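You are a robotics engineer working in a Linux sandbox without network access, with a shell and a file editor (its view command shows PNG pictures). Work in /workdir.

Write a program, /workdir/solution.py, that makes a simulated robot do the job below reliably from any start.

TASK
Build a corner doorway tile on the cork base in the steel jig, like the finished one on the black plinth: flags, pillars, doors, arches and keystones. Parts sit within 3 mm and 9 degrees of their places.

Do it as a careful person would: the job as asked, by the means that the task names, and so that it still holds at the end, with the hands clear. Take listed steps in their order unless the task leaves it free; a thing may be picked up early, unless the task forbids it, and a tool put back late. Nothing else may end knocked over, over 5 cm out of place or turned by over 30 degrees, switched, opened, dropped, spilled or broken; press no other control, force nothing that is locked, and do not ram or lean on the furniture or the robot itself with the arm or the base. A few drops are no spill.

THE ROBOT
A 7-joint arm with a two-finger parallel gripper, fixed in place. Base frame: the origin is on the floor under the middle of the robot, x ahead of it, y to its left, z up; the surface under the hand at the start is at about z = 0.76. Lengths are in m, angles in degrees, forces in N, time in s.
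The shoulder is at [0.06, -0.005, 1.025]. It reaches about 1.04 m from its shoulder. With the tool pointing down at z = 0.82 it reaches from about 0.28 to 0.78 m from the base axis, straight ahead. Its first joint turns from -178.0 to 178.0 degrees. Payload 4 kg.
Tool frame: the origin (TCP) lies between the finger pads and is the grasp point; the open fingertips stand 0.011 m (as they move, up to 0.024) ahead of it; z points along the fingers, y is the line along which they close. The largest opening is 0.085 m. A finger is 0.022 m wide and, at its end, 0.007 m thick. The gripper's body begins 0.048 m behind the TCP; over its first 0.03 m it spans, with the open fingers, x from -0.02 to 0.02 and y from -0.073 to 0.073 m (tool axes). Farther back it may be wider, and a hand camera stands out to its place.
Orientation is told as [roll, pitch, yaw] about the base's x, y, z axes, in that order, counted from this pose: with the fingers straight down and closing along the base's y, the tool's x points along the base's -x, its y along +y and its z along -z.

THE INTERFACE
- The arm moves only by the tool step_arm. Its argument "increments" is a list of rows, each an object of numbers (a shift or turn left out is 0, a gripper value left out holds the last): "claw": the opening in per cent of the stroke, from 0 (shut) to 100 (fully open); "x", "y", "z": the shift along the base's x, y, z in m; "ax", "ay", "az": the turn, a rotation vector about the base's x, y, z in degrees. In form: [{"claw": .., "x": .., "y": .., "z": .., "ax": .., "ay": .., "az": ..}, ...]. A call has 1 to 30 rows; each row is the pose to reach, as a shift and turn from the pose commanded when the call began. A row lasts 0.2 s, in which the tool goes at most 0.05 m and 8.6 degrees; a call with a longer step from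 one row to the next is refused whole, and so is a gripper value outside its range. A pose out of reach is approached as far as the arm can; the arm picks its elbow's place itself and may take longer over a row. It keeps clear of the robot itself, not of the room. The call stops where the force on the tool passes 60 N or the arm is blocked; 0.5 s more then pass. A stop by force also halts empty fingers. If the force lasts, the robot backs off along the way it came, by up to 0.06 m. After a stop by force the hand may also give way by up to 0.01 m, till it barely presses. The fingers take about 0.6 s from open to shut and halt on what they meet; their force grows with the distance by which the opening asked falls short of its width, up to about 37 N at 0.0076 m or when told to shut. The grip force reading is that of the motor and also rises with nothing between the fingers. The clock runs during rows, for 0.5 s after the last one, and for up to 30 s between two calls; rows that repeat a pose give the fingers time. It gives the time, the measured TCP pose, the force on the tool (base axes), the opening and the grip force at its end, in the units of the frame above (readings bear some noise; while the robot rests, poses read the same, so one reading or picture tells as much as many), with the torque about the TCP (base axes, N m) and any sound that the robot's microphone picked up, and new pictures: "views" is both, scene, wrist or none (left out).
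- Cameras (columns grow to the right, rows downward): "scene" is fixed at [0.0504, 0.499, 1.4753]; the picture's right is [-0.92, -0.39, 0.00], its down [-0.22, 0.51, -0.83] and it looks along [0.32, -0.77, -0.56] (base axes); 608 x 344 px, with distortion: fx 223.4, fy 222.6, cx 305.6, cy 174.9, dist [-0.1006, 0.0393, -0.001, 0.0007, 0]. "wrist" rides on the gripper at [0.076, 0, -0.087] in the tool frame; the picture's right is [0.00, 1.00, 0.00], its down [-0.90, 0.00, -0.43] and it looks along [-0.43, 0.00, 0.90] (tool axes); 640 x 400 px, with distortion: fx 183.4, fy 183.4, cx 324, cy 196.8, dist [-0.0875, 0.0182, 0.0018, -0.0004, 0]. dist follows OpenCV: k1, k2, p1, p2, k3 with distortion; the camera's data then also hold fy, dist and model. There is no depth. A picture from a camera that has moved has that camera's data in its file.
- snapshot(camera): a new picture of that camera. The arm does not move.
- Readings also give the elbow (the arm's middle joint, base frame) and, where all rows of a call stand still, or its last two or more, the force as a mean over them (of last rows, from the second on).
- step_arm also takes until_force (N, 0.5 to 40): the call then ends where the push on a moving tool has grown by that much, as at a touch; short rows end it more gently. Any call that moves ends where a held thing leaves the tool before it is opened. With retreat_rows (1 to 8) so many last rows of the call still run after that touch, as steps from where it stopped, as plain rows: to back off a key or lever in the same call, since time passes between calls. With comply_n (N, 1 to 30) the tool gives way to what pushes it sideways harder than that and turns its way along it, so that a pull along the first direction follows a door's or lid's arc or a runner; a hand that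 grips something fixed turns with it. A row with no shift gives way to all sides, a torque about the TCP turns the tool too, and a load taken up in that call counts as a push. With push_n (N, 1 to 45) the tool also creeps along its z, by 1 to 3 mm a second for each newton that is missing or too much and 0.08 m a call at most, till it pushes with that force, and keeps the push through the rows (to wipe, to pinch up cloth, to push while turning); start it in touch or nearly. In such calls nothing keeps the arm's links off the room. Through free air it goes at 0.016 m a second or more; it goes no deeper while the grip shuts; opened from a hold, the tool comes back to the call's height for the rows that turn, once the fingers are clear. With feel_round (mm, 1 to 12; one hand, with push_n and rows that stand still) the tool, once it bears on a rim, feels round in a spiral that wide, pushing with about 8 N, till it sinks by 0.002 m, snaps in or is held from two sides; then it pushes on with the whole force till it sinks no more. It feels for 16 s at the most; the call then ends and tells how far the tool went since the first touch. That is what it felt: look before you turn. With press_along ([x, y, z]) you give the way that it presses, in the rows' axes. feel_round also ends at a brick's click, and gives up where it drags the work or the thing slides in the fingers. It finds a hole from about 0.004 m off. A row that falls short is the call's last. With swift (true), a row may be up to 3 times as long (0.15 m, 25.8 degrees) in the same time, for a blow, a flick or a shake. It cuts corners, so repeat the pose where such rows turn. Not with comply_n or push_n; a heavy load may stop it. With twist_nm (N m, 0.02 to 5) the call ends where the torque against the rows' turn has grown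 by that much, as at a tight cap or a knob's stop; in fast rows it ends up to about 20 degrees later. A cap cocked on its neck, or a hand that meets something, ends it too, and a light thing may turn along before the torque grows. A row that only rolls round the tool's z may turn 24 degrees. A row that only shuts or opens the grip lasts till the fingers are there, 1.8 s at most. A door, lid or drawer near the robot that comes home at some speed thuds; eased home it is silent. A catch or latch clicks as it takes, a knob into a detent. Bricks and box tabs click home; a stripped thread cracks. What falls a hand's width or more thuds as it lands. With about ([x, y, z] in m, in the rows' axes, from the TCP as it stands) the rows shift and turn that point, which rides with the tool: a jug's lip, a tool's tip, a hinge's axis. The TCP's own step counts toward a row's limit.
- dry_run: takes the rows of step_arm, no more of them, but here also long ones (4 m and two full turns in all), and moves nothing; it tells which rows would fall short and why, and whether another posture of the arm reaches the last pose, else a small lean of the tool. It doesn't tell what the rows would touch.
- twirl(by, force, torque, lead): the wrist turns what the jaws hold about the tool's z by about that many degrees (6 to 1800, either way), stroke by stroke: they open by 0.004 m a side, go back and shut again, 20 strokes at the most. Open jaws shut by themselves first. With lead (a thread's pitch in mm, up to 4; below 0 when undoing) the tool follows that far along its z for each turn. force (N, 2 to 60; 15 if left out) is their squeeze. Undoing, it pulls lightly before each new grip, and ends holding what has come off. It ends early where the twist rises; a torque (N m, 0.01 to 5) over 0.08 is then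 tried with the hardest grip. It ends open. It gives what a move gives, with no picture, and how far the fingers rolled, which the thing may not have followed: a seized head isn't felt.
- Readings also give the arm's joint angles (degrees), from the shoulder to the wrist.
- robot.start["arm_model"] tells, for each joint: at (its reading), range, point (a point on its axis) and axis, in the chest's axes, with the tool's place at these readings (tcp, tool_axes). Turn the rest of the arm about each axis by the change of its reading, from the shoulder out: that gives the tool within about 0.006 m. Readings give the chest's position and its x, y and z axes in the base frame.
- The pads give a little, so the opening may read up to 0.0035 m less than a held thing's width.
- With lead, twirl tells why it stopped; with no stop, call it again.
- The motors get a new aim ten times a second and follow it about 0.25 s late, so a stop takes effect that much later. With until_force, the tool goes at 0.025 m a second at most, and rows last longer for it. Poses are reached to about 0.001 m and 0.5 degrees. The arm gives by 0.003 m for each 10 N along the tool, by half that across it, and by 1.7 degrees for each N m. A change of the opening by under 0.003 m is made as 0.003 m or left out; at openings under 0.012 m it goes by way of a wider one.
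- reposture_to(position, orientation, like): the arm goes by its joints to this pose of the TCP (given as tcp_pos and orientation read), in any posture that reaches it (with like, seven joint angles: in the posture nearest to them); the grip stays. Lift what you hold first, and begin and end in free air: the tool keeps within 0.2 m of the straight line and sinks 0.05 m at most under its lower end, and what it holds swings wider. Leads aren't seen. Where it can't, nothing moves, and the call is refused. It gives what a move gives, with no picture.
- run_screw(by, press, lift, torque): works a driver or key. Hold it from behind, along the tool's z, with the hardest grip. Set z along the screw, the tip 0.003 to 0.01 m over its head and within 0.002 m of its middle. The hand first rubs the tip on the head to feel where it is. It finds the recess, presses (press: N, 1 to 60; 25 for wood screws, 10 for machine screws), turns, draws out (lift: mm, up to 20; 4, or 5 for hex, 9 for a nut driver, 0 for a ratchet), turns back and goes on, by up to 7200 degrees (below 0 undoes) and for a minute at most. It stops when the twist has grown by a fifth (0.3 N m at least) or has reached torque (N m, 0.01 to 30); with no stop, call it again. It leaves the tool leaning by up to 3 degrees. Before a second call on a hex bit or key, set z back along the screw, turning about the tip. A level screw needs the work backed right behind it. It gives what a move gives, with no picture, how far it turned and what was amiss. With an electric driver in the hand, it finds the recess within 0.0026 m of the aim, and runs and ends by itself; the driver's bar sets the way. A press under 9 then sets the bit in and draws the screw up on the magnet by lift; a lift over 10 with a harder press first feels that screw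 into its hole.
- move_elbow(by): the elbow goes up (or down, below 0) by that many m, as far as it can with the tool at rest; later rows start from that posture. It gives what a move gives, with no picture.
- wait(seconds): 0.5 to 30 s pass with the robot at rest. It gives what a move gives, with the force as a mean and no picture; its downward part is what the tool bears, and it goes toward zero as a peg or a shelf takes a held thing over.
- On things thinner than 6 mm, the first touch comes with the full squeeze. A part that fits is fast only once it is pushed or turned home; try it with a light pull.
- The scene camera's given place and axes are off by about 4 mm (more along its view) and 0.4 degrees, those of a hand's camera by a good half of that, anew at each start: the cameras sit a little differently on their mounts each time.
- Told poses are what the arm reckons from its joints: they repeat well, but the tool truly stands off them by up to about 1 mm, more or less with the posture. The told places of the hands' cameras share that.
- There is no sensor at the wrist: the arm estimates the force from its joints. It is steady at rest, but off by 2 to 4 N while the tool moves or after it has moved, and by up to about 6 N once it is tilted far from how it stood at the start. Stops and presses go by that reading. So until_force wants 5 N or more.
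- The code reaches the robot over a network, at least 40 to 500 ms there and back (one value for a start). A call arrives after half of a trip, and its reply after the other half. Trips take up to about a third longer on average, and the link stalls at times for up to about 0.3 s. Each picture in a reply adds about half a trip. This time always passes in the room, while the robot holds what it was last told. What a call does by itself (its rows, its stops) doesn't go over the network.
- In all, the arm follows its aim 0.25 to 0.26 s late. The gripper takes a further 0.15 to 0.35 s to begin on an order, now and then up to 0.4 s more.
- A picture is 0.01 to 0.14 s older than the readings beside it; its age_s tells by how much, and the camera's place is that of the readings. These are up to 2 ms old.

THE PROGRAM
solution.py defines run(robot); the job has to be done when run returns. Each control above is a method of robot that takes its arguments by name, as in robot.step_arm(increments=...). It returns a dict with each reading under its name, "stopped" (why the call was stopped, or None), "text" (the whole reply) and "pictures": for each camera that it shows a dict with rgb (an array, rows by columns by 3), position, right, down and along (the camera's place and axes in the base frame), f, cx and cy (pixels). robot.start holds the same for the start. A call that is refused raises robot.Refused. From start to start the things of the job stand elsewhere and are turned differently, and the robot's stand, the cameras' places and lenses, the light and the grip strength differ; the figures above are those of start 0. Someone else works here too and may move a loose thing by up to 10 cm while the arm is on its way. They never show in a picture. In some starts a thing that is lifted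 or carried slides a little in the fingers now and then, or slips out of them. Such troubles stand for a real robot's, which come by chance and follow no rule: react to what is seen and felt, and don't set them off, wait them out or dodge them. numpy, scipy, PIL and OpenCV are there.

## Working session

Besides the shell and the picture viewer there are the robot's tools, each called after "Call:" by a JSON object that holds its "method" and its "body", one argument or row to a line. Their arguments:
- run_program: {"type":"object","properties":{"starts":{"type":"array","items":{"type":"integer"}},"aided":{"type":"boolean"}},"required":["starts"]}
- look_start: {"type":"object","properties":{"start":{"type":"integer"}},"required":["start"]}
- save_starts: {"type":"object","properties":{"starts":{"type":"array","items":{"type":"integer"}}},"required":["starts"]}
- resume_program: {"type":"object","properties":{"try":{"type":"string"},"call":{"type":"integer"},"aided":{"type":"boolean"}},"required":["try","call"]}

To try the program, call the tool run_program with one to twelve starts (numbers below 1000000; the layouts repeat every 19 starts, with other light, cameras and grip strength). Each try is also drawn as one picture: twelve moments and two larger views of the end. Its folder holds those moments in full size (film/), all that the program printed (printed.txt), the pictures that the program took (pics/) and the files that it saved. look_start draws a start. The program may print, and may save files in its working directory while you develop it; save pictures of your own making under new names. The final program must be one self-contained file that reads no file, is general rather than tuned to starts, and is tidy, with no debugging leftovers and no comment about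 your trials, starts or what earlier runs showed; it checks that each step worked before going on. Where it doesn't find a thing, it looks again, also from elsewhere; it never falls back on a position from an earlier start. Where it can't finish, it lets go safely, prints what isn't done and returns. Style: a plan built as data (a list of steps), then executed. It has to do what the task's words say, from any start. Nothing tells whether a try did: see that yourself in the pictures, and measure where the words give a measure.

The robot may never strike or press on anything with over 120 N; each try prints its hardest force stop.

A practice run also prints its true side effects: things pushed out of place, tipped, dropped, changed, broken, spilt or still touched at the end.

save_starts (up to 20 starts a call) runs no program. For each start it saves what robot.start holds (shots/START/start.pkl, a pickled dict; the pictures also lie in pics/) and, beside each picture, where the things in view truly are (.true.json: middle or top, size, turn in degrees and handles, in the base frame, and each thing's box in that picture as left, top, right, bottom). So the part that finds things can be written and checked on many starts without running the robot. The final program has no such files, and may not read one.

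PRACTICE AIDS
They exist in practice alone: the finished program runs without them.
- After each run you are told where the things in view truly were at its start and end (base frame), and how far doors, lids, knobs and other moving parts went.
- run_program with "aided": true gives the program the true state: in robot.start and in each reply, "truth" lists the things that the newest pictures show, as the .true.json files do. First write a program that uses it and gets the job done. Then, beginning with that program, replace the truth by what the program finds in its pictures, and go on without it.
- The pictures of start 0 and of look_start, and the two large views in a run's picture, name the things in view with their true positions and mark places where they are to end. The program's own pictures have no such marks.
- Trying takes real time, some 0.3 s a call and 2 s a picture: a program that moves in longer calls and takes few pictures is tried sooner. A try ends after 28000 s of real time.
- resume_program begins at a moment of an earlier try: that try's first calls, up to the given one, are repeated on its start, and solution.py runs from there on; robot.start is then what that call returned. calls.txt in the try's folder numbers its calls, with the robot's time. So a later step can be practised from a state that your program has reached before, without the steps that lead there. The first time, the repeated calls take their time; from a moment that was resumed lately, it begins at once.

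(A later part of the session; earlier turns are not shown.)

```bash
cd /workdir; cat src/c_vision.py src/d_search.py
```

```text
# ---------------------------------------------------------------- pictures and model fitting

def blur(image, sigma):
    return cv2.GaussianBlur(image, (0, 0), sigma, borderType=cv2.BORDER_REPLICATE)


def grow(mask, by):
    return cv2.dilate(mask.astype(np.uint8), cv2.getStructuringElement(cv2.MORPH_ELLIPSE, (2 * by + 1,) * 2)) > 0


def features(colour):
    """Log brightness and warmth per brightness, each scaled to its usual scatter."""
    bright = colour[..., 0] + 0.25
    warm = colour[..., 1] / bright
    return np.dstack([np.log(bright) / 0.09, warm / (1 + 2.5 * np.abs(warm)) / 0.025])


class Camera:
    """The hand camera: its told mount, the error of that mount, and its blur in pixels."""

    def __init__(self, mount):
        self.mount, self.error, self.blur = mount, np.zeros(6), 0.8


def told_pose(data):
    axes = np.column_stack([data['right'], data['down'], data['along']])
    return Pose(1000 * np.array(data['position']), Rotation.from_matrix(axes).as_matrix())


class Picture:
    def __init__(self, data, camera, opening):
        self.data, self.camera, self.told = data, camera, told_pose(data)
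        self.tool = self.told @ camera.mount.inverse()
        rgb = data['rgb'].astype(np.float32)
        self.free = np.ones(rgb.shape[:2], np.uint8)
        for spans in hand_boxes(opening)[:7]:
            outline = cv2.convexHull(np.int32(self.project(self.tool.apply(box_points(spans, 12)))))
            cv2.fillConvexPoly(self.free, outline, 0)
        self.free = cv2.erode(self.free, np.ones((3, 3), np.uint8), borderValue=0)
        glare = (rgb.min(2) > 225) & (rgb.max(2) > 252)
        rgb /= self.mat_colour(rgb)
        bright = rgb.mean(2)
        self.colour = np.dstack([bright, np.where(glare, bright * STEEL[1] / STEEL[0], rgb[..., 0] - rgb[..., 2])])
        self.tint = rgb[..., 1] - self.colour[..., 0]

    def mat_colour(self, rgb):
        pixels = blur(rgb, 1.5)[::3, ::3][self.free[::3, ::3] > 0] + 0.5
        coolness = pixels[:, 2] / pixels[:, 0]
        mat = np.median(pixels[coolness >= np.percentile(coolness, 75)], axis=0)
        for _ in range(3):
            ratio = pixels / mat
            bright = ratio.mean(1, keepdims=True)
            like = (np.abs(bright[:, 0] - 1) < 0.35) & (np.abs(ratio / bright - 1).max(1) < 0.05)
            if like.any():
                mat = np.median(pixels[like], axis=0)
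        return mat

    @property
    def pose(self):
        return self.told @ Pose(self.camera.error[:3], Rotation.from_rotvec(self.camera.error[3:]).as_matrix())

    def project(self, points):
        """Pixel places of points; those far outside the view go to (-9, -9)."""
        q = self.pose.inverse().apply(points)
        z = np.maximum(q[..., 2], 1e-3)
        x, y = q[..., 0] / z, q[..., 1] / z
        k1, k2, p1, p2, k3 = self.data['dist']
        r = x * x + y * y
        g = 1 + r * (k1 + r * (k2 + r * k3))
        u = self.data['cx'] + self.data['f'] * (x * g + 2 * p1 * x * y + p2 * (r + 2 * x * x))
        v = self.data['cy'] + self.data['fy'] * (y * g + p1 * (r + 2 * y * y) + 2 * p2 * x * y)
        return np.clip(np.stack([u, v], -1), -3000, 3000).astype(np.float32)

    def sample(self, image, pixels, how=cv2.INTER_LINEAR):
        return cv2.remap(image, pixels, None, how)

    def shows(self, points):
        """The share of these points that lies in the picture and clear of the hand."""
        return self.sample(self.free, self.project(points[None]), cv2.INTER_NEAREST).mean()


Layer = namedtuple('Layer', 'near colour side')


class Crop:
    """A picture resampled as if its camera looked straight at a point, with the known things drawn to match."""

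    def __init__(self, picture, centre, radius, step, others=()):
        eye = picture.pose
        along = unit(centre - eye.p)
        right = unit(np.cross(eye.R[:, 1], along))
        self.frame = Pose(eye.p, np.column_stack([right, np.cross(along, right), along]))
        depth = length(centre - eye.p)
        self.step, self.focal = step, depth / step
        self.half = int(radius / math.sqrt(max(0.3, 1 - (radius / depth) ** 2)) / step) + 1
        self.slopes = np.arange(-self.half, self.half + 1, dtype=np.float32) / np.float32(self.focal)
        self.rays = np.stack(np.broadcast_arrays(self.slopes, self.slopes[:, None], np.float32(1)), -1)
        pixels = picture.project(self.frame.apply(self.rays * depth))
        zoom = math.sqrt(abs(np.linalg.det(pixels[self.half:, self.half:][[0, 1], [1, 0]] - pixels[self.half, self.half])))
        smoothing = max(0.01, 0.45 * math.sqrt(max(0, zoom ** 2 - 1)))
        self.blur = math.hypot(picture.camera.blur, smoothing) / zoom
        self.seen = np.maximum(picture.sample(blur(picture.colour, smoothing) if smoothing > 0.3 else picture.colour, pixels), np.float32([0, -9]))
        self.valid = picture.sample(picture.free, pixels, cv2.INTER_NEAREST) > 0
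        size = self.valid.shape
        layer = Layer(np.zeros(size, np.float32), np.full(size + (2,), MAT, np.float32), np.zeros(size, int))
        self.behind = self.draw(layer, others)

    def project(self, points):
        q = self.frame.inverse().apply(points)
        return q[..., :2] / np.maximum(q[..., 2:], 1.0) * self.focal + self.half

    def draw(self, base, bodies):
        """Cast the crop's rays at bodies, over what is drawn already; near is the inverse depth."""
        near, colour, side = base.near.copy(), base.colour.copy(), base.side.copy()
        for body in bodies:
            shape, pose = body.shape, self.frame.inverse() @ body.pose
            middle = pose.apply(shape.centre)
            if length(middle[:2]) - 1.5 * shape.radius > 1.42 * self.slopes[-1] * middle[2]:
                continue
            normals = shape.planes[:, :3] @ pose.R.T
            offsets = normals @ pose.p - shape.planes[:, 3]
            planes = np.float32(normals / np.where(offsets == 0, 1e-6, offsets)[:, None])
            face = np.full(near.shape, -1)
            for corners, own in shape.pieces:
                q = pose.apply(corners)
                outline = q[:, :2] / np.maximum(q[:, 2:], 1.0) * self.focal + self.half
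                (x0, y0), (x1, y1) = np.maximum(outline.min(0), 0).astype(int), np.maximum(outline.max(0) + 1, 0).astype(int)
                front, (a, b, c) = offsets[own] < 0, planes[own].T[..., None, None]
                hits = a * self.slopes[x0:x1] + (b * self.slopes[y0:y1, None] + c)
                if hits.size and front.any():
                    entries = hits[front]
                    entry = entries.min(0)
                    met = entry > np.maximum(hits[~front].max(0), near[y0:y1, x0:x1])
                    near[y0:y1, x0:x1][met] = entry[met]
                    face[y0:y1, x0:x1][met] = own.start + np.flatnonzero(front)[entries[:, met].argmin(0)]
            met = face >= 0
            faces = face[met]
            points = pose.inverse().apply(self.rays[met] / near[met][:, None])
            height = np.maximum(points @ body.pose.R[2] + body.pose.p[2] - TABLE, 0)
            aside = 1 - (shape.planes[:, :3] @ body.pose.R[2])[faces]
            shade = np.maximum(0.25, 1 - aside * (0.34 + 0.25 * np.exp(-height / 7)))
            colour[met] = shape.colour_at(points, faces) * np.c_[shade, shade * (1 + body.glow * aside * np.exp(-height / 45))]
            side[met] = side.max() + 1 + shape.side_of[faces]
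        return Layer(near, colour, side)

    def expected(self, layer, softness=0.0):
        """The layer as this camera would show it, each side lit as brightly as it is seen."""
        sides, weight, prior = layer.side.ravel(), self.valid.ravel(), 12 / self.step ** 2
        gains = ((np.bincount(sides, weight * self.seen[..., 0].ravel()) + prior)
                 / (np.bincount(sides, weight * blur(layer.colour[..., 0], self.blur).ravel()) + prior))
        lit = layer.colour * np.float32(np.clip(gains, 0.5, 1.6))[layer.side][..., None]
        return features(blur(lit, math.hypot(self.blur, softness / self.step)))

    def misfit(self, expected, softness=0.0):
        """Seen minus expected, with most of the broad shading taken out."""
        seen = blur(self.seen, softness / self.step) if softness else self.seen
        rest = (features(seen) - expected) * self.valid[..., None]
        return (rest - np.float32([0.85, 0.4]) * blur(rest, 3.5 / self.step)) * self.valid[..., None]

    def pull(self, bodies, about, softness):
        """Normal equations for the twist about a point that makes bodies fit this crop better."""
        layer = self.draw(self.behind, bodies)
        own = layer.near > self.behind.near
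        zone = grow(own, math.ceil((1.0 + 1.5 * softness) / self.step)) & self.valid
        zone &= cv2.dilate(layer.near * own, np.ones((2 * math.ceil((1.0 + 1.5 * softness) / self.step) + 1,) * 2)) > 0.97 * layer.near
        if not zone.any():
            return np.zeros((6, 6)), np.zeros(6)
        expected = self.expected(layer, softness)
        rest = self.misfit(expected, softness)[zone]
        size = 2 * math.ceil((1.0 + 1.5 * softness) / self.step) + 1
        near = np.where(own, layer.near, cv2.dilate(layer.near * own, np.ones((size, size))))[zone]
        gx, gy = (cv2.Sobel(expected, -1, *order, ksize=1, scale=0.5)[zone] for order in ((1, 0), (0, 1)))
        rays = self.rays[zone]
        shift = np.stack([-gx, -gy, gx * rays[:, :1] + gy * rays[:, 1:2]], -1) * (self.focal * near)[:, None, None] @ self.frame.R.T
        arms = self.frame.apply(rays / near[:, None]) - about
        slope = np.concatenate([shift, np.cross(arms[:, None], shift)], -1).reshape(-1, 6)
        weighted = slope.T * (self.step ** 2 / (1 + (rest.ravel() / 2) ** 2))
        return weighted @ slope, weighted @ rest.ravel()

    def costs(self, bodies):
        """The misfit round the bodies without them and with them."""
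        layer = self.draw(self.behind, bodies)
        zone = grow(layer.near > self.behind.near, math.ceil(3 / self.step)) & self.valid
        return np.array([np.log1p((self.misfit(self.expected(drawn))[zone] / 2) ** 2).sum()
                         for drawn in (self.behind, layer)]) * self.step ** 2


ON_TABLE = np.eye(6)[:, [0, 1, 5]]
LEVEL = np.eye(6)[:, [0, 1, 2, 5]]
ANY_WAY = np.eye(6)


class Fit(namedtuple('Fit', 'bodies gain quality')):
    """gain is the misfit that the bodies take away, quality its share of all the misfit round them."""

    @property
    def body(self):
        return self.bodies[0]


def fit(bodies, crops, freedom, softnesses):
    """Move bodies, as one, to where they best explain the crops."""
    lever = np.array([1, 1, 1] + [bodies[0].shape.radius] * 3)
    for softness in softnesses:
        about = bodies[0].centre
        H, b = map(sum, zip(*(crop.pull(bodies, about, softness) for crop in crops)))
        twist = freedom @ np.linalg.solve(freedom.T @ (H + np.diag(2.0 * lever ** 2)) @ freedom, freedom.T @ b) * 1.3
        twist /= max(1, length(twist * lever) / (1 + 2 * softness))
        bodies = [body.at(body.pose.twisted(twist, about)) for body in bodies]
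    without, within = sum(crop.costs(bodies) for crop in crops)
    return Fit(bodies, without - within, (without - within) / (without + 1))


def calibrate(camera, jig, pictures):
    """Find the error of the camera's mount, its blur and the jig's place together."""
    prior = np.diag([1 / 2.0 ** 2] * 3 + [1 / 0.004 ** 2] * 3 + [0] * 3) * 400
    for step, softness in [(2.0, 4), (2.0, 3), (2.0, 2), (2.0, 2), (1.5, 1), (1.0, 1), (1.0, 0), (0.7, 0), (0.7, 0), (0.7, 0)]:
        H, b = prior.copy(), -prior @ np.r_[camera.error, 0, 0, 0]
        for picture in pictures:
            own_H, own_b = Crop(picture, jig.centre, 95, step).pull([jig], jig.centre, softness)
            eye, arm = picture.pose, jig.centre - picture.pose.p
            effect = np.c_[-np.block([[eye.R, np.cross(eye.R.T, arm).T], [np.zeros((3, 3)), eye.R]]), ON_TABLE]
            H, b = H + effect.T @ own_H @ effect, b + effect.T @ own_b
        change = np.linalg.solve(H, b) * 1.2
        camera.error = camera.error + change[:6]
        jig = jig.at(jig.pose.twisted(ON_TABLE @ change[6:], jig.centre))
        if softness == 0 and step == 1.0:
            misfits = {}
            for camera.blur in np.arange(0.5, 1.9, 0.15):
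                misfits[camera.blur] = sum(Crop(picture, jig.centre, 95, 1.0).costs([jig])[1] for picture in pictures[:2])
            camera.blur = min(misfits, key=misfits.get)
    return jig


class Imprint:
    """How a part looks as the fingers take it; later pictures show against this how it has slid and pivoted."""

    def __init__(self, picture, part):
        crop = Crop(picture, part.centre, part.shape.radius + 3, 0.7)
        near = crop.draw(crop.behind, [part]).near
        self.inner = ~grow((near == 0) | ~crop.valid, 3)
        self.points = part.pose.inverse().apply(crop.frame.apply(crop.rays / np.maximum(near, 1e-3)[..., None]))
        self.look = self.detail(picture, part)

    def detail(self, picture, part):
        """The fine light and dark on the part's faces, were it in this place."""
        pixels = picture.project(part.pose.apply(self.points))
        weight = np.float32(self.inner * picture.sample(picture.free, pixels))
        bright = blur(np.log(picture.sample(picture.colour[..., 0], pixels) + 0.1) * weight, 0.7) / (blur(weight, 0.7) + 1e-6)
        detail = ((bright - blur(bright * weight, 4) / (blur(weight, 4) + 1e-6)) * weight)[self.inner]
        return detail / (length(detail) + 1e-6)

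    def follow(self, picture, part, pivot):
        """The part moved between the pads till it looks as it did, and how well it then does."""
        x, y, z = picture.tool.R.T
        moves = np.array([np.r_[x, 0, 0, 0], np.r_[z, 0, 0, 0], np.r_[0, 0, 0, y / 30]])
        prior, amounts = np.diag(IMPRINT_PRIOR), np.zeros(3)

        def moved(by):
            return part.at(part.pose.twisted(by @ moves, pivot))

        for _ in range(10):
            slope = np.array([self.detail(picture, moved(amounts + nudge)) - self.detail(picture, moved(amounts - nudge))
                              for nudge in 0.3 * np.eye(3)]) / 0.6
            rest = self.look - self.detail(picture, moved(amounts))
            amounts += 1.3 * np.linalg.solve(slope @ slope.T + prior, slope @ rest - prior @ amounts)
        return moved(amounts), float(self.look @ self.detail(picture, moved(amounts)))


IMPRINT_PRIOR = [0.01, 0.0003, 0.0003]


# ---------------------------------------------------------------- finding things

def nearest_views(pictures, point, count=4):
    around_point = point + 15 * np.vstack([np.eye(3), -np.eye(3)])
    showing = [picture for picture in pictures if picture.shows(around_point) > 0.8]
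    return sorted(showing, key=lambda picture: length(picture.pose.p - point))[:count]


def refine(body, views, others, freedom, softnesses=(2, 1, 1, 0.5, 0, 0), step=0.8):
    if not views:
        return Fit([body], 0.0, 0.0)
    return fit([body], [Crop(view, body.centre, body.shape.radius + 12, step, others) for view in views], freedom, softnesses)


def resting(kind, place, rests, every=15):
    return [lying(kind, rz(yaw) @ aligning(up, UP), place) for up in rests for yaw in range(0, 360, every)]


def tumbled(kind, centre, every=20):
    """A body in attitudes spread evenly over all that there are."""
    count = int(41250 / every ** 2)
    ups = [ry(math.degrees(math.acos(1 - (2 * k + 1) / count))) @ rz(137.5 * k) for k in range(count)]
    return [Body(kind, Pose(centre - rz(yaw) @ R @ SHAPES[kind].centre, rz(yaw) @ R)) for R in ups for yaw in range(0, 360, every)]


def shifts_within(reach, pitch, heights=(0,)):
    steps = np.arange(-reach, reach + 0.1, pitch)
    return np.array(list(itertools.product(steps, steps, heights)))


def match(guesses, shifts, pictures, others, step):
    """Slide a drawing of each guess over the pictures; give the guesses at their best shifts, best first."""
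    centre = np.mean([guess.centre for guess in guesses], axis=0)
    size = max(guess.shape.radius + length(guess.centre - centre) for guess in guesses) + 3 * step
    reach = np.linalg.norm(shifts, axis=1).max()
    costs = np.zeros((2, len(guesses), len(shifts)), np.float32)
    for picture in pictures:
        crop, stencil = Crop(picture, centre, size + reach, step, others), Crop(picture, centre, size, step)
        plain = features(blur(crop.behind.colour, crop.blur + 0.5))
        seen = features(blur(crop.seen, 0.5))
        seen, plain = np.where(crop.valid[..., None], seen, plain) * TRUST, plain * TRUST
        energy, unexplained = (seen ** 2).sum(2), ((seen - plain) ** 2).sum(2)
        places = (crop.project(centre + shifts) - stencil.half).T[::-1]
        for k, guess in enumerate(guesses):
            layer = stencil.draw(stencil.behind, [guess])
            own, ring = layer.near > 0, grow(layer.near > 0, 2)
            drawn = features(blur(layer.colour, crop.blur + 0.5)) * TRUST * own[..., None]
            inside, outside = np.float32(own), np.float32(ring & ~own)
            rim, body = (cv2.matchTemplate(unexplained, mask, cv2.TM_CCORR) for mask in (outside, inside))
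            left = cv2.matchTemplate(energy, inside, cv2.TM_CCORR) - 2 * cv2.matchTemplate(seen, drawn, cv2.TM_CCORR) + (drawn ** 2).sum()
            for row, cost in enumerate((left + rim, body + rim)):
                costs[row, k] += ndimage.map_coordinates(cost, places, order=1, mode='nearest')
    shares = (costs[0] + 1) / (costs[1] + 1)
    return [(guesses[k].at(guesses[k].pose.shifted(shifts[shares[k].argmin()])), shares[k].min()) for k in np.argsort(shares.min(1))]


TRUST = np.float32([0.6, 1.0])


def identify(guesses, shifts, views, others, freedom, keep=6):
    """The best fit that comes of the few most promising of many guesses."""
    chosen = []
    for guess, share in match(guesses, shifts, views[:3], others, 1.6):
        if share > 0.75 or len(chosen) == keep:
            break
        if all(guess.kind != other.kind or length(turn_between(guess.pose.R, other.pose.R)) > 35 for other in chosen):
            chosen.append(guess)
    rough = sorted((refine(guess, views[:3], others, freedom, (3, 2, 1, 1), 1.3) for guess in chosen), key=merit, reverse=True)
    fine = [refine(found.body, views, others, freedom, (1, 0.5, 0, 0)) for found in rough[:1 + keep // 3]]
    return max(fine, key=merit, default=Fit(guesses[:1], 0.0, 0.0))


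def merit(found):
    return found.quality * abs(found.gain) ** 0.25


def beyond(now, before):
    """How far features lie outside all that another picture shows at and next to each pixel."""
    kernel = np.ones((3, 3))
    return np.linalg.norm(np.maximum(0, np.maximum(now - cv2.dilate(before, kernel), cv2.erode(before, kernel) - now)), axis=2)


Blob = namedtuple('Blob', 'centre size places')


class Chart:
    """The table from above: where it ends, and how high the things on it stand that have no model."""
    CELL, SIZE, LEVELS = 2.0, 600, np.arange(3.0, 160, 6)

    def __init__(self, centre, pictures):
        self.origin = centre[:2] - self.CELL * self.SIZE / 2
        votes = np.zeros((2, self.SIZE, self.SIZE))
        for picture in pictures:
            crop, bare, _ = self.read(picture, [])
            votes += [self.warp(crop, bare, 0), self.warp(crop, crop.valid, 0)]
        labels, _ = ndimage.label(~grow(votes[0] < np.maximum(2, 0.8 * votes[1]), 3))
        sizes = np.bincount(labels.ravel())[1:]
        mat = self.places(*np.nonzero(np.isin(labels, 1 + np.flatnonzero(sizes > 0.1 * sizes.max()))))
        self.table = grow(self.cover(mat), 3)
        self.unseen = ~grow(self.cover(np.vstack([mat, SHOULDER])), 3)
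        self.clear, self.odd = np.zeros((2, len(self.LEVELS), self.SIZE, self.SIZE), np.uint8)
        self.clutter = np.zeros((self.SIZE, self.SIZE), np.float32)
        self.first_views, self.first_known = [], []

    def cells(self, points):
        """Row and column indices under points."""
        cells = np.clip(np.rint((points[..., :2] - self.origin) / self.CELL).astype(int), 0, self.SIZE - 1)
        return cells[..., 1], cells[..., 0]

    def places(self, rows, columns):
        return np.stack([self.origin[0] + self.CELL * columns, self.origin[1] + self.CELL * rows, TABLE + 0.0 * rows], -1)

    def cover(self, points):
        outline = cv2.convexHull(np.int32(np.rint((points[:, :2] - self.origin) / self.CELL)))
        return cv2.fillConvexPoly(np.zeros((self.SIZE, self.SIZE), np.uint8), outline, 1) > 0

    def warp(self, crop, image, height, flags=cv2.WARP_INVERSE_MAP):
        """What a crop that looks straight down shows behind each cell at a height."""
        a, b, c = crop.project(self.places(np.array([0, 0, 1]), np.array([0, 1, 0])) + height * UP)
        size = (self.SIZE, self.SIZE) if flags else crop.valid.shape
        warped = cv2.warpAffine(np.float32(image), np.column_stack([b - a, c - a, a]), size, flags=flags)
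        return warped > 0 if image.dtype == bool else warped

    @staticmethod
    def read(picture, known):
        """A view straight down, where it shows bare mat, and where something that isn't known."""
        height = picture.pose.p[2] - TABLE
        crop = Crop(picture, at_height(picture.pose.p, TABLE), 0.84 * height, height / 170, known)
        bright, warm = np.moveaxis(blur(crop.seen, 0.8), -1, 0)
        bare = (np.abs(warm) < 0.03 + 0.045 * bright) & (bright < 1.6) & (bright > 0.35)
        unknown = crop.valid & ~grow(crop.behind.near > 0, 3)
        return crop, bare & unknown, ~bare & unknown

    def carve(self, pictures, known):
        """Whatever no picture looks through to the bare mat may be solid."""
        self.clear[:] = self.odd[:] = 0
        for picture in pictures:
            crop, bare, strange = self.read(picture, known)
            on_table = self.warp(crop, ~grow(~self.table, 2), 0, flags=0)
            bare = ~grow(~bare, 1) & on_table
            for k, height in enumerate(self.LEVELS):
                self.clear[k] += self.warp(crop, bare, height)
                self.odd[k] += self.warp(crop, strange & on_table, height)
        solid = np.logical_and.accumulate(self.clear == 0) & ndimage.binary_opening((self.clear[0] == 0) & (self.odd[0] >= 2), iterations=2)
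        self.clutter = np.float32(solid.sum(0) * 6 + 3 * solid[0])

    def blobs(self):
        solid = ((self.odd[1:4] >= 2) & (self.odd[1:4] >= 4 * np.int16(self.clear[1:4]))).any(0) & self.table
        labels, _ = ndimage.label(ndimage.binary_opening(solid, iterations=2))
        for k, box in enumerate(ndimage.find_objects(labels), 1):
            rows, columns = np.nonzero(labels[box] == k)
            places = self.places(rows + box[0].start, columns + box[1].start)
            centre, size, _ = cv2.minAreaRect(np.float32(places[:, :2]))
            yield Blob(at_height(centre, TABLE), np.sort(size), places)

    def novelty(self, picture, first, known):
        """A view straight down, and how far it is from both the known bodies and the first view from there."""
        crop, _, strange = self.read(picture, known)
        now = features(blur(crop.seen, 0.7))
        novelty = np.where(crop.behind.near > 0, beyond(now, crop.expected(crop.behind, 0.7 * crop.step)), 3 * strange)
        old = self.read(first, self.first_known)[0]
        change = beyond(now, features(blur(old.seen, 0.7)))
        return crop, blur(np.float32(np.clip(novelty, 0, np.where(old.behind.near > 0, 3, np.minimum(change, 3)))), 1.0)

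    def is_old(self, found):
        """Whether a find is only something that lay there from the first."""
        views = nearest_views(self.first_views, found.body.centre)
        return refine(found.body, views, self.first_known, ON_TABLE, ()).quality > max(0.2, found.quality - 0.25)

    def suspects(self, pictures, known):
        """The places where most views show something new, the plainest first."""
        levels = self.LEVELS[:18]
        total, count = np.zeros((2, len(levels), self.SIZE, self.SIZE), np.float32)
        for picture, first in zip(pictures, self.first_views):
            crop, novelty = self.novelty(picture, first, known)
            for k, height in enumerate(levels):
                open_view = self.warp(crop, crop.valid & (crop.behind.near * (crop.frame.p[2] - TABLE - height) < 1), height)
                total[k] += self.warp(crop, novelty, height) * open_view
                count[k] += open_view
        top = ndimage.maximum_filter(self.heights(known, 0) - TABLE, 7)
        scores = total / (count + 0.7) * (levels[:, None, None] < top + 16) * self.table
        score = blur(scores.max(0), 1.5)
        places = []
        while len(places) < 6 and score.max() > 0.5:
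            peak = np.unravel_index(score.argmax(), score.shape)
            labels, _ = ndimage.label(score > 0.6 * score[peak])
            rows, columns = np.nonzero(labels == labels[peak])
            near = np.hypot(rows - peak[0], columns - peak[1]) < 70 / self.CELL
            rows, columns = rows[near], columns[near]
            profile = scores[:, rows, columns].sum(1)
            places.append((score[rows, columns].sum(), self.places(rows, columns).mean(0) + UP * np.average(levels, weights=profile ** 4)))
            score[grow(self.cover(self.places(rows, columns)), 4)] = 0
        return [place for _, place in sorted(places, key=lambda weighed: -weighed[0])]

    def heights(self, bodies, leeway):
        """How high each cell is built up, with these bodies and the clutter taken as lower by some leeway."""
        heights = np.where(self.unseen, np.float32(self.LEVELS[-1]), np.maximum(self.clutter - leeway, 0)) + TABLE
        for body in bodies:
            for corners, _ in body.shape.pieces:
                corners = body.pose.apply(corners)
                np.maximum(heights, corners[:, 2].max(), out=heights, where=self.cover(corners))
        return heights


def plan_size(kind):
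    return np.sort(np.ptp(SHAPES[kind].corners[:, :2], axis=0))


def tiles(places, pitch):
    """The middles of the squares that these places fill."""
    _, tile, counts = np.unique(np.floor((places - places.min(0)) / pitch), axis=0, return_inverse=True, return_counts=True)
    return [places[tile == k].mean(0) for k in np.flatnonzero(counts > 12)]
```

```bash
cd /workdir; cat src/e_arm.py src/f_grasps.py src/g_bench.py
```

```text
# ---------------------------------------------------------------- the arm

DOWN = np.diag([-1.0, 1.0, -1.0])
UPPER_ARM, FOREARM, WRIST = 420.8, 314.3, 309.5


class Surprise(Exception):
    """Things are not as they were believed to be."""


class Stuck(Exception):
    """There is no way to go on."""


def facing(yaw):
    """Fingers down, the camera's side towards a heading."""
    return rz(yaw + 180) @ DOWN


def posture(pose):
    """The joint angles for a tool pose with the elbow straight up."""
    w = pose.p - WRIST * pose.R[:, 2] - SHOULDER
    q4 = math.acos(np.clip((w @ w - UPPER_ARM ** 2 - FOREARM ** 2) / (2 * UPPER_ARM * FOREARM), -1, 1))
    q2 = math.atan2(math.hypot(w[0], w[1]), w[2]) - math.atan2(FOREARM * math.sin(q4), UPPER_ARM + FOREARM * math.cos(q4))
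    q1, q2, q4 = heading(w), math.degrees(q2), math.degrees(q4)
    m = ry(-q2 - q4) @ rz(-q1) @ pose.R @ rz(180)
    return np.array([q1, q2, 0, q4, -heading(m[:, 2]), math.degrees(math.acos(np.clip(m[2, 2], -1, 1))), -heading([-m[2, 0], m[2, 1]])])


def attitude(q):
    return rz(q[0]) @ ry(q[1] + q[3]) @ rz(-q[4]) @ ry(q[5]) @ rz(180 - q[6])


def strain(*poses):
    """How awkward poses are for the arm; infinite if one is out of reach."""
    total = 0.0
    for q in map(posture, poses):
        if not (14 < q[3] < 138 and abs(q[4]) < 95 and 22 < q[5] < 112 and abs(q[6]) < 160):
            return math.inf
        total += (max(0, 45 - q[3]) / 30) ** 2 + (max(0, 45 - q[5]) / 20) ** 2 + (q[4] / 100) ** 4 + (q[6] / 160) ** 4
    return total / len(poses)


def within_reach(pose):
    """The pose, brought nearer or farther if it has to be."""
    outward = unit((pose.p - SHOULDER) * FLAT)
    for shift in sorted(range(-400, 300, 10), key=abs):
        if strain(pose.shifted(shift * outward)) < math.inf:
            return pose.shifted(shift * outward)
    raise Surprise('a pose is out of reach')


def between(start, goal, pace):
    """Poses along the straight line to goal, turning as the joints would."""
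    q0, q1 = posture(start), posture(goal)
    for count in itertools.count(max(1, math.ceil(length(goal.p - start.p) / pace))):
        poses = [Pose(start.p + (goal.p - start.p) * s, attitude(q0 + (q1 - q0) * s)) for s in np.linspace(0, 1, count + 1)]
        if all(length(turn_between(a.R, b.R)) <= 8 for a, b in zip(poses, poses[1:])):
            return poses[1:]


class Arm:
    def __init__(self, robot):
        self.robot = robot
        self.note(robot.start)
        self.camera = Camera(self.pose.inverse() @ told_pose(robot.start['pictures']['wrist']))

    def note(self, reply):
        R = Rotation.from_euler('xyz', reply['orientation'], degrees=True).as_matrix() @ DOWN
        self.pose = Pose(1000 * np.array(reply['tcp_pos']), R)
        self.opening, self.joints = 1000 * reply['grip_width'], reply['joint angles']
        return reply['stopped']

    def move(self, *stops, pace=40, opening=None, guard=None):
        """Go through poses. With a guard, stop where the push has grown by that force, and tell if it did."""
        way = [self.pose]
        for stop in stops:
            way += between(way[-1], stop, pace)
        for first in range(1, len(way), 30):
            leg = way[first:first + 30]
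            changes = [np.r_[(pose.p - self.pose.p) / 1000, turn_between(self.pose.R, pose.R)] for pose in leg]
            rows = [dict(zip(('x', 'y', 'z', 'ax', 'ay', 'az'), change.tolist())) for change in changes]
            if opening is not None:
                rows[0]['claw'] = min(100.0, opening / 0.85)
            stopped = self.note(self.robot.step_arm(increments=rows, **({'until_force': guard} if guard else {})))
            if stopped and guard and 'force' in stopped:
                return True
            if stopped or length(leg[-1].p - self.pose.p) > 15 or length(turn_between(self.pose.R, leg[-1].R)) > 6:
                raise Surprise(stopped or 'the arm fell short')
        return False

    def settle(self, pose):
        for _ in range(4):
            self.move(pose, pace=20)
            if length((pose.p - self.pose.p)[:2]) < 0.4:
                break

    def rise(self, by):
        self.move(self.pose.shifted(by * UP), pace=20)

    def feel_in(self, width):
        self.note(self.robot.step_arm(increments=[{}, {}], push_n=8, feel_round=width, press_along=[0, 0, -1]))
        self.rise(2)

    def grip(self, opening):
        self.note(self.robot.step_arm(increments=[{'claw': min(100.0, opening / 0.85)}]))

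    def reposture(self, pose):
        angles = Rotation.from_matrix(pose.R @ DOWN).as_euler('xyz', degrees=True)
        self.note(self.robot.reposture_to(position=(pose.p / 1000).tolist(), orientation=angles.tolist(), like=posture(pose).tolist()))

    def look(self):
        picture = Picture(self.robot.snapshot(camera='wrist')['pictures']['wrist'], self.camera, self.opening)
        self.pose = picture.tool
        return picture

    def over(self, point, yaw, height):
        """The pose that holds the camera over a point with the TCP at a height."""
        return within_reach(Pose(at_height(point - facing(yaw) @ self.camera.mount.p, height), facing(yaw)))


# ---------------------------------------------------------------- grasps and ways

class Grasp(namedtuple('Grasp', 'tool width slack')):
    """The tool's pose in a part's frame, the part's width there, and the room left beside each pad."""

    @property
    def opening(self):
        return min(84.0, self.width + 2 * self.slack)


@functools.lru_cache(maxsize=None)
def hand_points(opening):
    return np.vstack([box_points(spans, 3 if spans[2][1] > -15 else 8) for spans in hand_boxes(opening)])


def way_in(tool):
    """The steepest way down on which the open jaws pass either side of a part."""
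    return unit(tool.R[2, 1] * tool.R[:, 1] - UP)


class Terrain:
    """The heights that the hand has to stay above."""

    def __init__(self, chart, bodies, margin, leeway=0):
        self.chart = chart
        self.heights = ndimage.maximum_filter(chart.heights(bodies, leeway), 1 + 2 * round(margin / chart.CELL))

    def gap(self, points):
        return (points[:, 2] - self.heights[self.chart.cells(points)]).min()

    def admits(self, tool, grasp):
        points = np.vstack([tool.apply(hand_points(round(opening))) for opening in (grasp.width, grasp.opening)])
        return all(self.gap(points - back * way_in(tool)) > 0.5 for back in (0, 10, 20, 35))

    def route(self, start, goal, radius):
        """A track that keeps over bare table and away from its edge."""
        chart, every = self.chart, 4
        heights = self.heights - TABLE
        lift = np.maximum(*(ndimage.maximum_filter(heights, round(2 * reach / chart.CELL))[::every, ::every] - free
                            for reach, free in ((radius, 0), (60, 50))))
        places = chart.places(*np.indices(heights.shape)[:, ::every, ::every])
        edge = chart.CELL * ndimage.distance_transform_edt(chart.table)[::every, ::every]
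        out = np.linalg.norm((places - SHOULDER)[..., :2], axis=-1)
        toll = 1 + 3 * (lift > 0) + lift / 8 + np.maximum(0, 90 - edge) / 10 + np.maximum(0, np.abs(out - 500) - 160) / 8
        here, there = (tuple(index // every for index in chart.cells(point)) for point in (start, goal))
        steps = list(itertools.product((-1, 0, 1), repeat=2))
        cost = np.full(toll.shape, np.inf)
        cost[there] = 0
        for _ in range(2 * len(toll)):
            padded = np.pad(cost, 1, constant_values=np.inf)
            options = [np.roll(padded, (-a, -b), (0, 1))[1:-1, 1:-1] + toll * math.hypot(a, b) for a, b in steps]
            cost = np.min(options, axis=0)
        track = [start]
        while here != there:
            a, b = min((step for step in steps if any(step)), key=lambda step: options[steps.index(step)][here])
            here = (here[0] + a, here[1] + b)
            track.append(places[here])
        track = ndimage.gaussian_filter1d(np.array(track), 1.5, axis=0, mode='nearest')
        return np.vstack([start, track[2:-2], goal])

    def passage(self, start, goal, track, points, margin):
        """Poses 5 mm apart along a track, each high enough for the points that ride with the tool."""
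        q0, q1 = posture(start), posture(goal)
        run = np.r_[0, np.cumsum(np.linalg.norm(np.diff(track[:, :2], axis=0), axis=1) + 1e-6)]
        shares = np.linspace(0, 1, 2 + int(max(run[-1] / 5, np.abs(q1 - q0).max() / 2.2)))
        xs, ys = (np.interp(shares * run[-1], run, track[:, k]) for k in (0, 1))
        poses = [Pose(np.array([x, y, 0]), attitude(q0 + (q1 - q0) * s)) for x, y, s in zip(xs, ys, shares)]
        needed = np.array([margin - self.gap(pose.apply(points)) for pose in poses])
        apart = np.abs(np.subtract.outer(*[np.arange(len(poses))] * 2))
        heights = np.maximum((needed - 6 * np.maximum(apart - 3, 0)).max(1), start.p[2] + (goal.p[2] - start.p[2]) * shares)
        return [pose.shifted(height * UP) for pose, height in zip(poses, heights)]


def width_along(shape, axis):
    return float(np.ptp(shape.corners @ axis))


def alike(part):
    """The part, and the part turned about if it is then the same."""
    return [part, part.at(part.pose @ Pose(np.zeros(3), rz(180)))][:2 if part.kind in ('door', 'keystone') else 1]


def seating_grasp(part, step, seat, middle, terrain, slack, failed):
    """The best way to take an upright part so that it can go straight to its seat."""
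    options = []
    for body, yaw, half_turn in itertools.product(alike(part), step.hand_yaws, (0, 180)):
        R = facing(yaw + half_turn)
        width = width_along(part.shape, R[:, 1])
        grasp = Grasp(Pose(np.array(step.fingertips) + tip_ahead(width) * UP, R), width, slack)
        take, put = body.pose @ grasp.tool, seat.pose @ grasp.tool
        cost = (strain(take, take.shifted(50 * UP)) + strain(put, Pose(at_height(put.p, TABLE + 165), put.R))
                + abs(posture(take)[6] - posture(put)[6]) / 600 - put.R[:, 0] @ (middle - put.p) / 100)
        if cost < math.inf and is_new(take, failed) and terrain.admits(take, grasp):
            options.append((cost + 5 * (not terrain.admits(put.shifted(30 * UP), grasp)), body, grasp))
    return min(options, key=lambda option: option[0])[1:] if options else None


def is_new(tool, failed):
    return all(length(tool.p - other.p) > 5 or length(turn_between(tool.R, other.R)) > 15 for other in failed)


@functools.lru_cache(maxsize=None)
def grip_patch(kind, index):
    """Points midway between the jaws, one for each square millimetre on which both bear."""
    shape, axis = SHAPES[kind], np.eye(3)[index]
    along = shape.skin @ axis
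    near, far = (shape.skin[side] * (1 - axis) for side in (along < along.min() + 0.6, along > along.max() - 0.6))
    return near[cKDTree(far).query(near)[0] < 0.8] + axis * shape.centre


def turning_grasps(part, slack):
    """Ways to take a part as it lies, each with a side to come up, cheapest first."""
    shape, options = part.shape, []
    for index, closing in enumerate(np.eye(3)):
        below = -part.pose.R[2]
        if abs(below @ closing) > 0.7:
            continue
        width, patch = width_along(shape, closing), grip_patch(part.kind, index)
        down = unit(below - closing * (below @ closing))
        across = np.cross(closing, down)
        for lean, sign in itertools.product(np.radians(range(-50, 51, 10)), (1, -1)):
            z = down * math.cos(lean) + across * math.sin(lean)
            R = np.column_stack([np.cross(sign * closing, z), sign * closing, z])
            floor = ((shape.corners - shape.centre) @ down).max() - 11 * abs(math.sin(lean))
            tips = np.array([shape.centre + aside * across + (floor - above) * down
                             for aside in range(-36, 37, 3) for above in (1.2, 2.5, 4, 6, 8, 11, 15, 20, 26, 33, 41, 50)])
            x, depth = (np.subtract.outer(tips @ axis, patch @ axis) for axis in (R[:, 0], z))
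            bears = (np.abs(x) < 11) & (depth > 0.5) & (depth < 30)
            area = bears.sum(1) + 1e-3
            lever = np.linalg.norm(bears @ patch / area[:, None] - shape.balance, axis=1)
            fine = (area > 8) & (tips @ z - (shape.corners @ z).min() < 48)
            places = tips - tip_ahead(width) * z
            for up in shape.rests:
                slants = np.array([angle_between(z, below), angle_between(z, -up)])
                room = places @ up + (hand_points(round(width)) @ (R.T @ up)).min() - (shape.corners @ up).min()
                cost = 5 * round(angle_between(up, UP) / 90) + 6 / np.sqrt(area) + lever / 40 + ((slants / 75) ** 2).sum() + 0.3 / np.maximum(room, 0.1)
                if slants.max() < 73:
                    options += [(cost[k], places[k], R, width, up) for k in np.flatnonzero(fine & (room > 1.0))]
    for _, place, R, width, up in sorted(options, key=lambda option: option[0]):
        yield Grasp(Pose(place, R), width, slack), up


# ---------------------------------------------------------------- the plan, and what is known of the bench

# place and yaw: the seat, in the jig's frame. hand_yaws and fingertips: the grasp, in the part's frame.
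# drop: how far above its seat the part may be let go (the last flag's neighbours stop the fingers).
Step = namedtuple('Step', 'name kind place yaw hand_yaws fingertips drop')
PLAN = [
    Step('inner flag', 'plain flag', (19, -19, 12), 0, (0, 90), (0, 0, 1.8), 1.8),
    Step('first jamb flag', 'holed flag', (19, 19, 12), -90, (0,), (-8, 0, 1.8), 1.8),
    Step('second jamb flag', 'holed flag', (-19, -19, 12), 90, (90,), (0, 8, 1.8), 1.8),
    Step('corner flag', 'holed flag', (-19, 19, 12), 0, (0,), (-8, 0, 4), 6.5),
    Step('corner pillar', 'pillar', (-28.5, 28.5, 21), 0, (0, 90), (0, 0, 45), 1.8),
    Step('first jamb', 'jamb', (28.5, 28.5, 21), 0, (0,), (0, 0, 22), 1.8),
    Step('second jamb', 'jamb', (-28.5, -28.5, 21), -90, (0,), (0, 0, 22), 1.8),
    Step('first door', 'door', (0, 28.5, 21), 0, (0,), (0, 0, 36), 1.8),
    Step('second door', 'door', (-28.5, 0, 21), -90, (0,), (0, 0, 36), 1.8),
    Step('first arch', 'arch', (8, 28.5, 69), 0, (0,), (8, 0, 8), 1.8),
    Step('second arch', 'arch', (-28.5, -8, 69), -90, (0,), (8, 0, 8), 1.8),
    Step('first keystone', 'keystone', (0, 28.5, 85), 0, (0,), (0, 0, 4), 1.8),
    Step('second keystone', 'keystone', (-28.5, 0, 85), -90, (0,), (0, 0, 4), 1.8),
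]
FLAGS = ('plain flag', 'holed flag')
PRESS_POINTS = {'plain flag': (0, 0), 'holed flag': (6, -6), 'arch': (17, 0)}


def is_sure(found, discount=0.0):
    return found.quality > {'door': 0.45, 'keystone': 0.66}.get(found.body.kind, 0.6) - discount


def is_steady(body):
    return any(angle_between(body.pose.R[2], up) < 0.1 for up in body.shape.rests)


def find_jig(picture):
    """The jig, up to quarter turns, anywhere in a picture from above."""
    guesses = [lying('jig', rz(yaw), picture.pose.p) for yaw in range(0, 90, 10)]
    guess, _ = match(guesses, shifts_within(480, 4), [picture], [], 4.0)[0]
    return refine(guess, [picture], [], ON_TABLE, (6, 5, 4, 3, 2, 2, 1), 2.0)


class Bench:
    def __init__(self, jig):
        self.jig, self.loose, self.built, self.chart = jig, [], [], None

    def seat(self, step):
        return Body(step.kind, self.jig.pose @ level_pose(*step.place, step.yaw))

    def assembly(self, but=None):
        return [self.jig] + [self.seat(step) for step in self.built if step != but]

    def bodies(self, but=None):
        return self.assembly(but) + [body for body in self.loose if body is not but]

    def replace(self, body, *by):
        self.loose = [other for other in self.loose if other is not body] + list(by)

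    def missing(self):
        wanted = Counter(step.kind for step in PLAN if step not in self.built)
        lacking = list(wanted - Counter(body.kind for body in self.loose))
        return lacking + ['holder'] * ('door' in lacking and not self.holders())

    def holders(self):
        return [body for body in self.loose if body.kind == 'holder']

    def refit_jig(self, views, held=(), freedom=LEVEL):
        crops = [Crop(view, self.jig.centre + 20 * UP, 100, 0.8, self.loose + list(held)) for view in views]
        found = fit(self.assembly(), crops, freedom, (2, 1, 0.5, 0, 0))
        if found.quality < 0.45:
            raise Surprise('the jig is not where it was')
        self.jig = found.body

    def misplacement(self, step, views):
        """The part as it is seen at a seat, and how far it is off in mm and in degrees."""
        seat = self.seat(step)
        found = refine(seat, views, self.bodies(but=step), ANY_WAY, (1.5, 1, 1, 0.5, 0, 0))
        return found, length(found.body.centre - seat.centre), length(turn_between(seat.pose.R, found.body.pose.R))

    def reconsider(self, body, views):
        """Fit a loose body anew, against those poses and parts that look most like it."""
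        others = self.bodies(but=body)
        found = refine(body, views, others, ON_TABLE if is_steady(body) else ANY_WAY)
        if views and is_steady(body) and body.kind in FLAGS + ('pillar', 'jamb') and found.quality > 0:
            R, kinds = found.body.pose.R, FLAGS if body.kind in FLAGS else [body.kind]
            turns = [rz(yaw) @ flip for yaw in (0, 90, 180, 270) for flip in (np.eye(3), ry(180))]
            rivals = [lying(kind, R @ change, found.body.centre) for kind in kinds for change in turns]
            rivals = [rival for rival in rivals if is_steady(rival)]
            found = max(found, identify(rivals, shifts_within(1, 1), views, others, ON_TABLE, 3), key=merit)
        return found

    def is_seen(self, body, picture):
        """False if the picture is clearly better explained without the body."""
        if picture.shows(body.corners) < 0.9:
            return True
        others = [other for other in self.bodies() if length(other.centre - body.centre) > 0.01]
        without, within = Crop(picture, body.centre, body.shape.radius + 8, 1.2, others).costs([body])
        return within < 1.1 * without + 20

    def review(self, pictures):
        """Keep only what new pictures bear out."""
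        for body in list(self.loose):
            found = self.reconsider(body, nearest_views(pictures, body.centre))
            self.replace(body, *([found.body] if is_sure(found, 0.1) else []))
        for step in PLAN:
            if step not in self.built and any(other.kind != step.kind and other not in self.built for other in PLAN[:PLAN.index(step)]):
                break
            found, off, askew = self.misplacement(step, nearest_views(pictures, self.seat(step).centre))
            if step in self.built and (found.quality < 0 or (found.quality > 0.5 and (off > 4 or askew > 12))):
                self.built.remove(step)
            elif step not in self.built and step.kind in self.missing() and is_sure(found, 0.15) and off < 2.2 and askew < 6:
                self.built.append(step)

    def admit(self, finds):
        """Take the finds that are sure and still wanted, the best first."""
        for found in sorted(finds, key=lambda found: -found.quality):
            if is_sure(found) and found.body.kind in self.missing() and self.is_free(found.body.centre):
                self.loose.append(found.body)

    def is_free(self, place):
        return all(length((body.centre - place)[:2]) > 14 for body in self.loose)

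    def upright_at(self, place, reach, fits, pictures):
        """The best fit of a missing thing that stands about a place, of those whose size fits."""
        guesses = [guess for kind in self.missing() if kind != 'door' and fits(plan_size(kind)) for guess in resting(kind, place, [UP])]
        return self.best_of(guesses, shifts_within(reach, 2), pictures)

    def best_of(self, guesses, shifts, pictures, freedom=ON_TABLE):
        views = nearest_views(pictures, guesses[0].centre) if guesses else []
        return [identify(guesses, shifts, views, self.bodies(), freedom)] if views else []

    def find_doors(self, pictures):
        for holder, side in itertools.product(self.holders(), (-21, 21)):
            door = Body('door', holder.pose @ level_pose(0, side, 5, 0))
            if 'door' in self.missing() and self.is_free(door.centre):
                self.admit(self.best_of([door], np.outer(np.arange(-9, 10), holder.pose.R[:, 0]), pictures))

    def take_stock(self, pictures):
        """Find the parts as they are laid out, first those that stand alone; give back the finds that are in doubt."""
        self.chart.carve(pictures, self.bodies())
        finds = [found for blob in self.chart.blobs() if length(blob.centre - self.jig.centre) < 520
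                 for found in self.upright_at(blob.centre, 14, lambda size: np.all(np.abs(blob.size - size - 10) < 20), pictures)]
        self.admit(finds)
        self.find_doors(pictures)
        self.chart.carve(pictures, self.bodies())
        for blob in self.chart.blobs():
            for place in tiles(blob.places, 32):
                if blob.size[1] < 170 and length(place - self.jig.centre) < 450:
                    finds += self.upright_at(place, 22, lambda size: np.all(size < blob.size + 10), pictures)
        self.admit(finds)
        self.find_doors(pictures)
        return [found.body for found in sorted(finds, key=lambda found: -found.quality) if is_sure(found, 0.25)]

    def lying_at(self, place, pictures):
        """The best fit of a missing thing that rests on the table about a place, whichever side is up."""
        guesses = [guess for kind in self.missing() for guess in resting(kind, place, SHAPES[kind].rests)]
        return self.best_of(guesses, shifts_within(24, 2), pictures)

    def tumbled_at(self, place, pictures):
        """The best fits of missing parts that lie on or against something about a place."""
        shifts = shifts_within(21, 3, range(-15, 16, 3))
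        return [found for kind in self.missing() if kind != 'holder' for found in self.best_of(tumbled(kind, place), shifts, pictures, ANY_WAY)]
```

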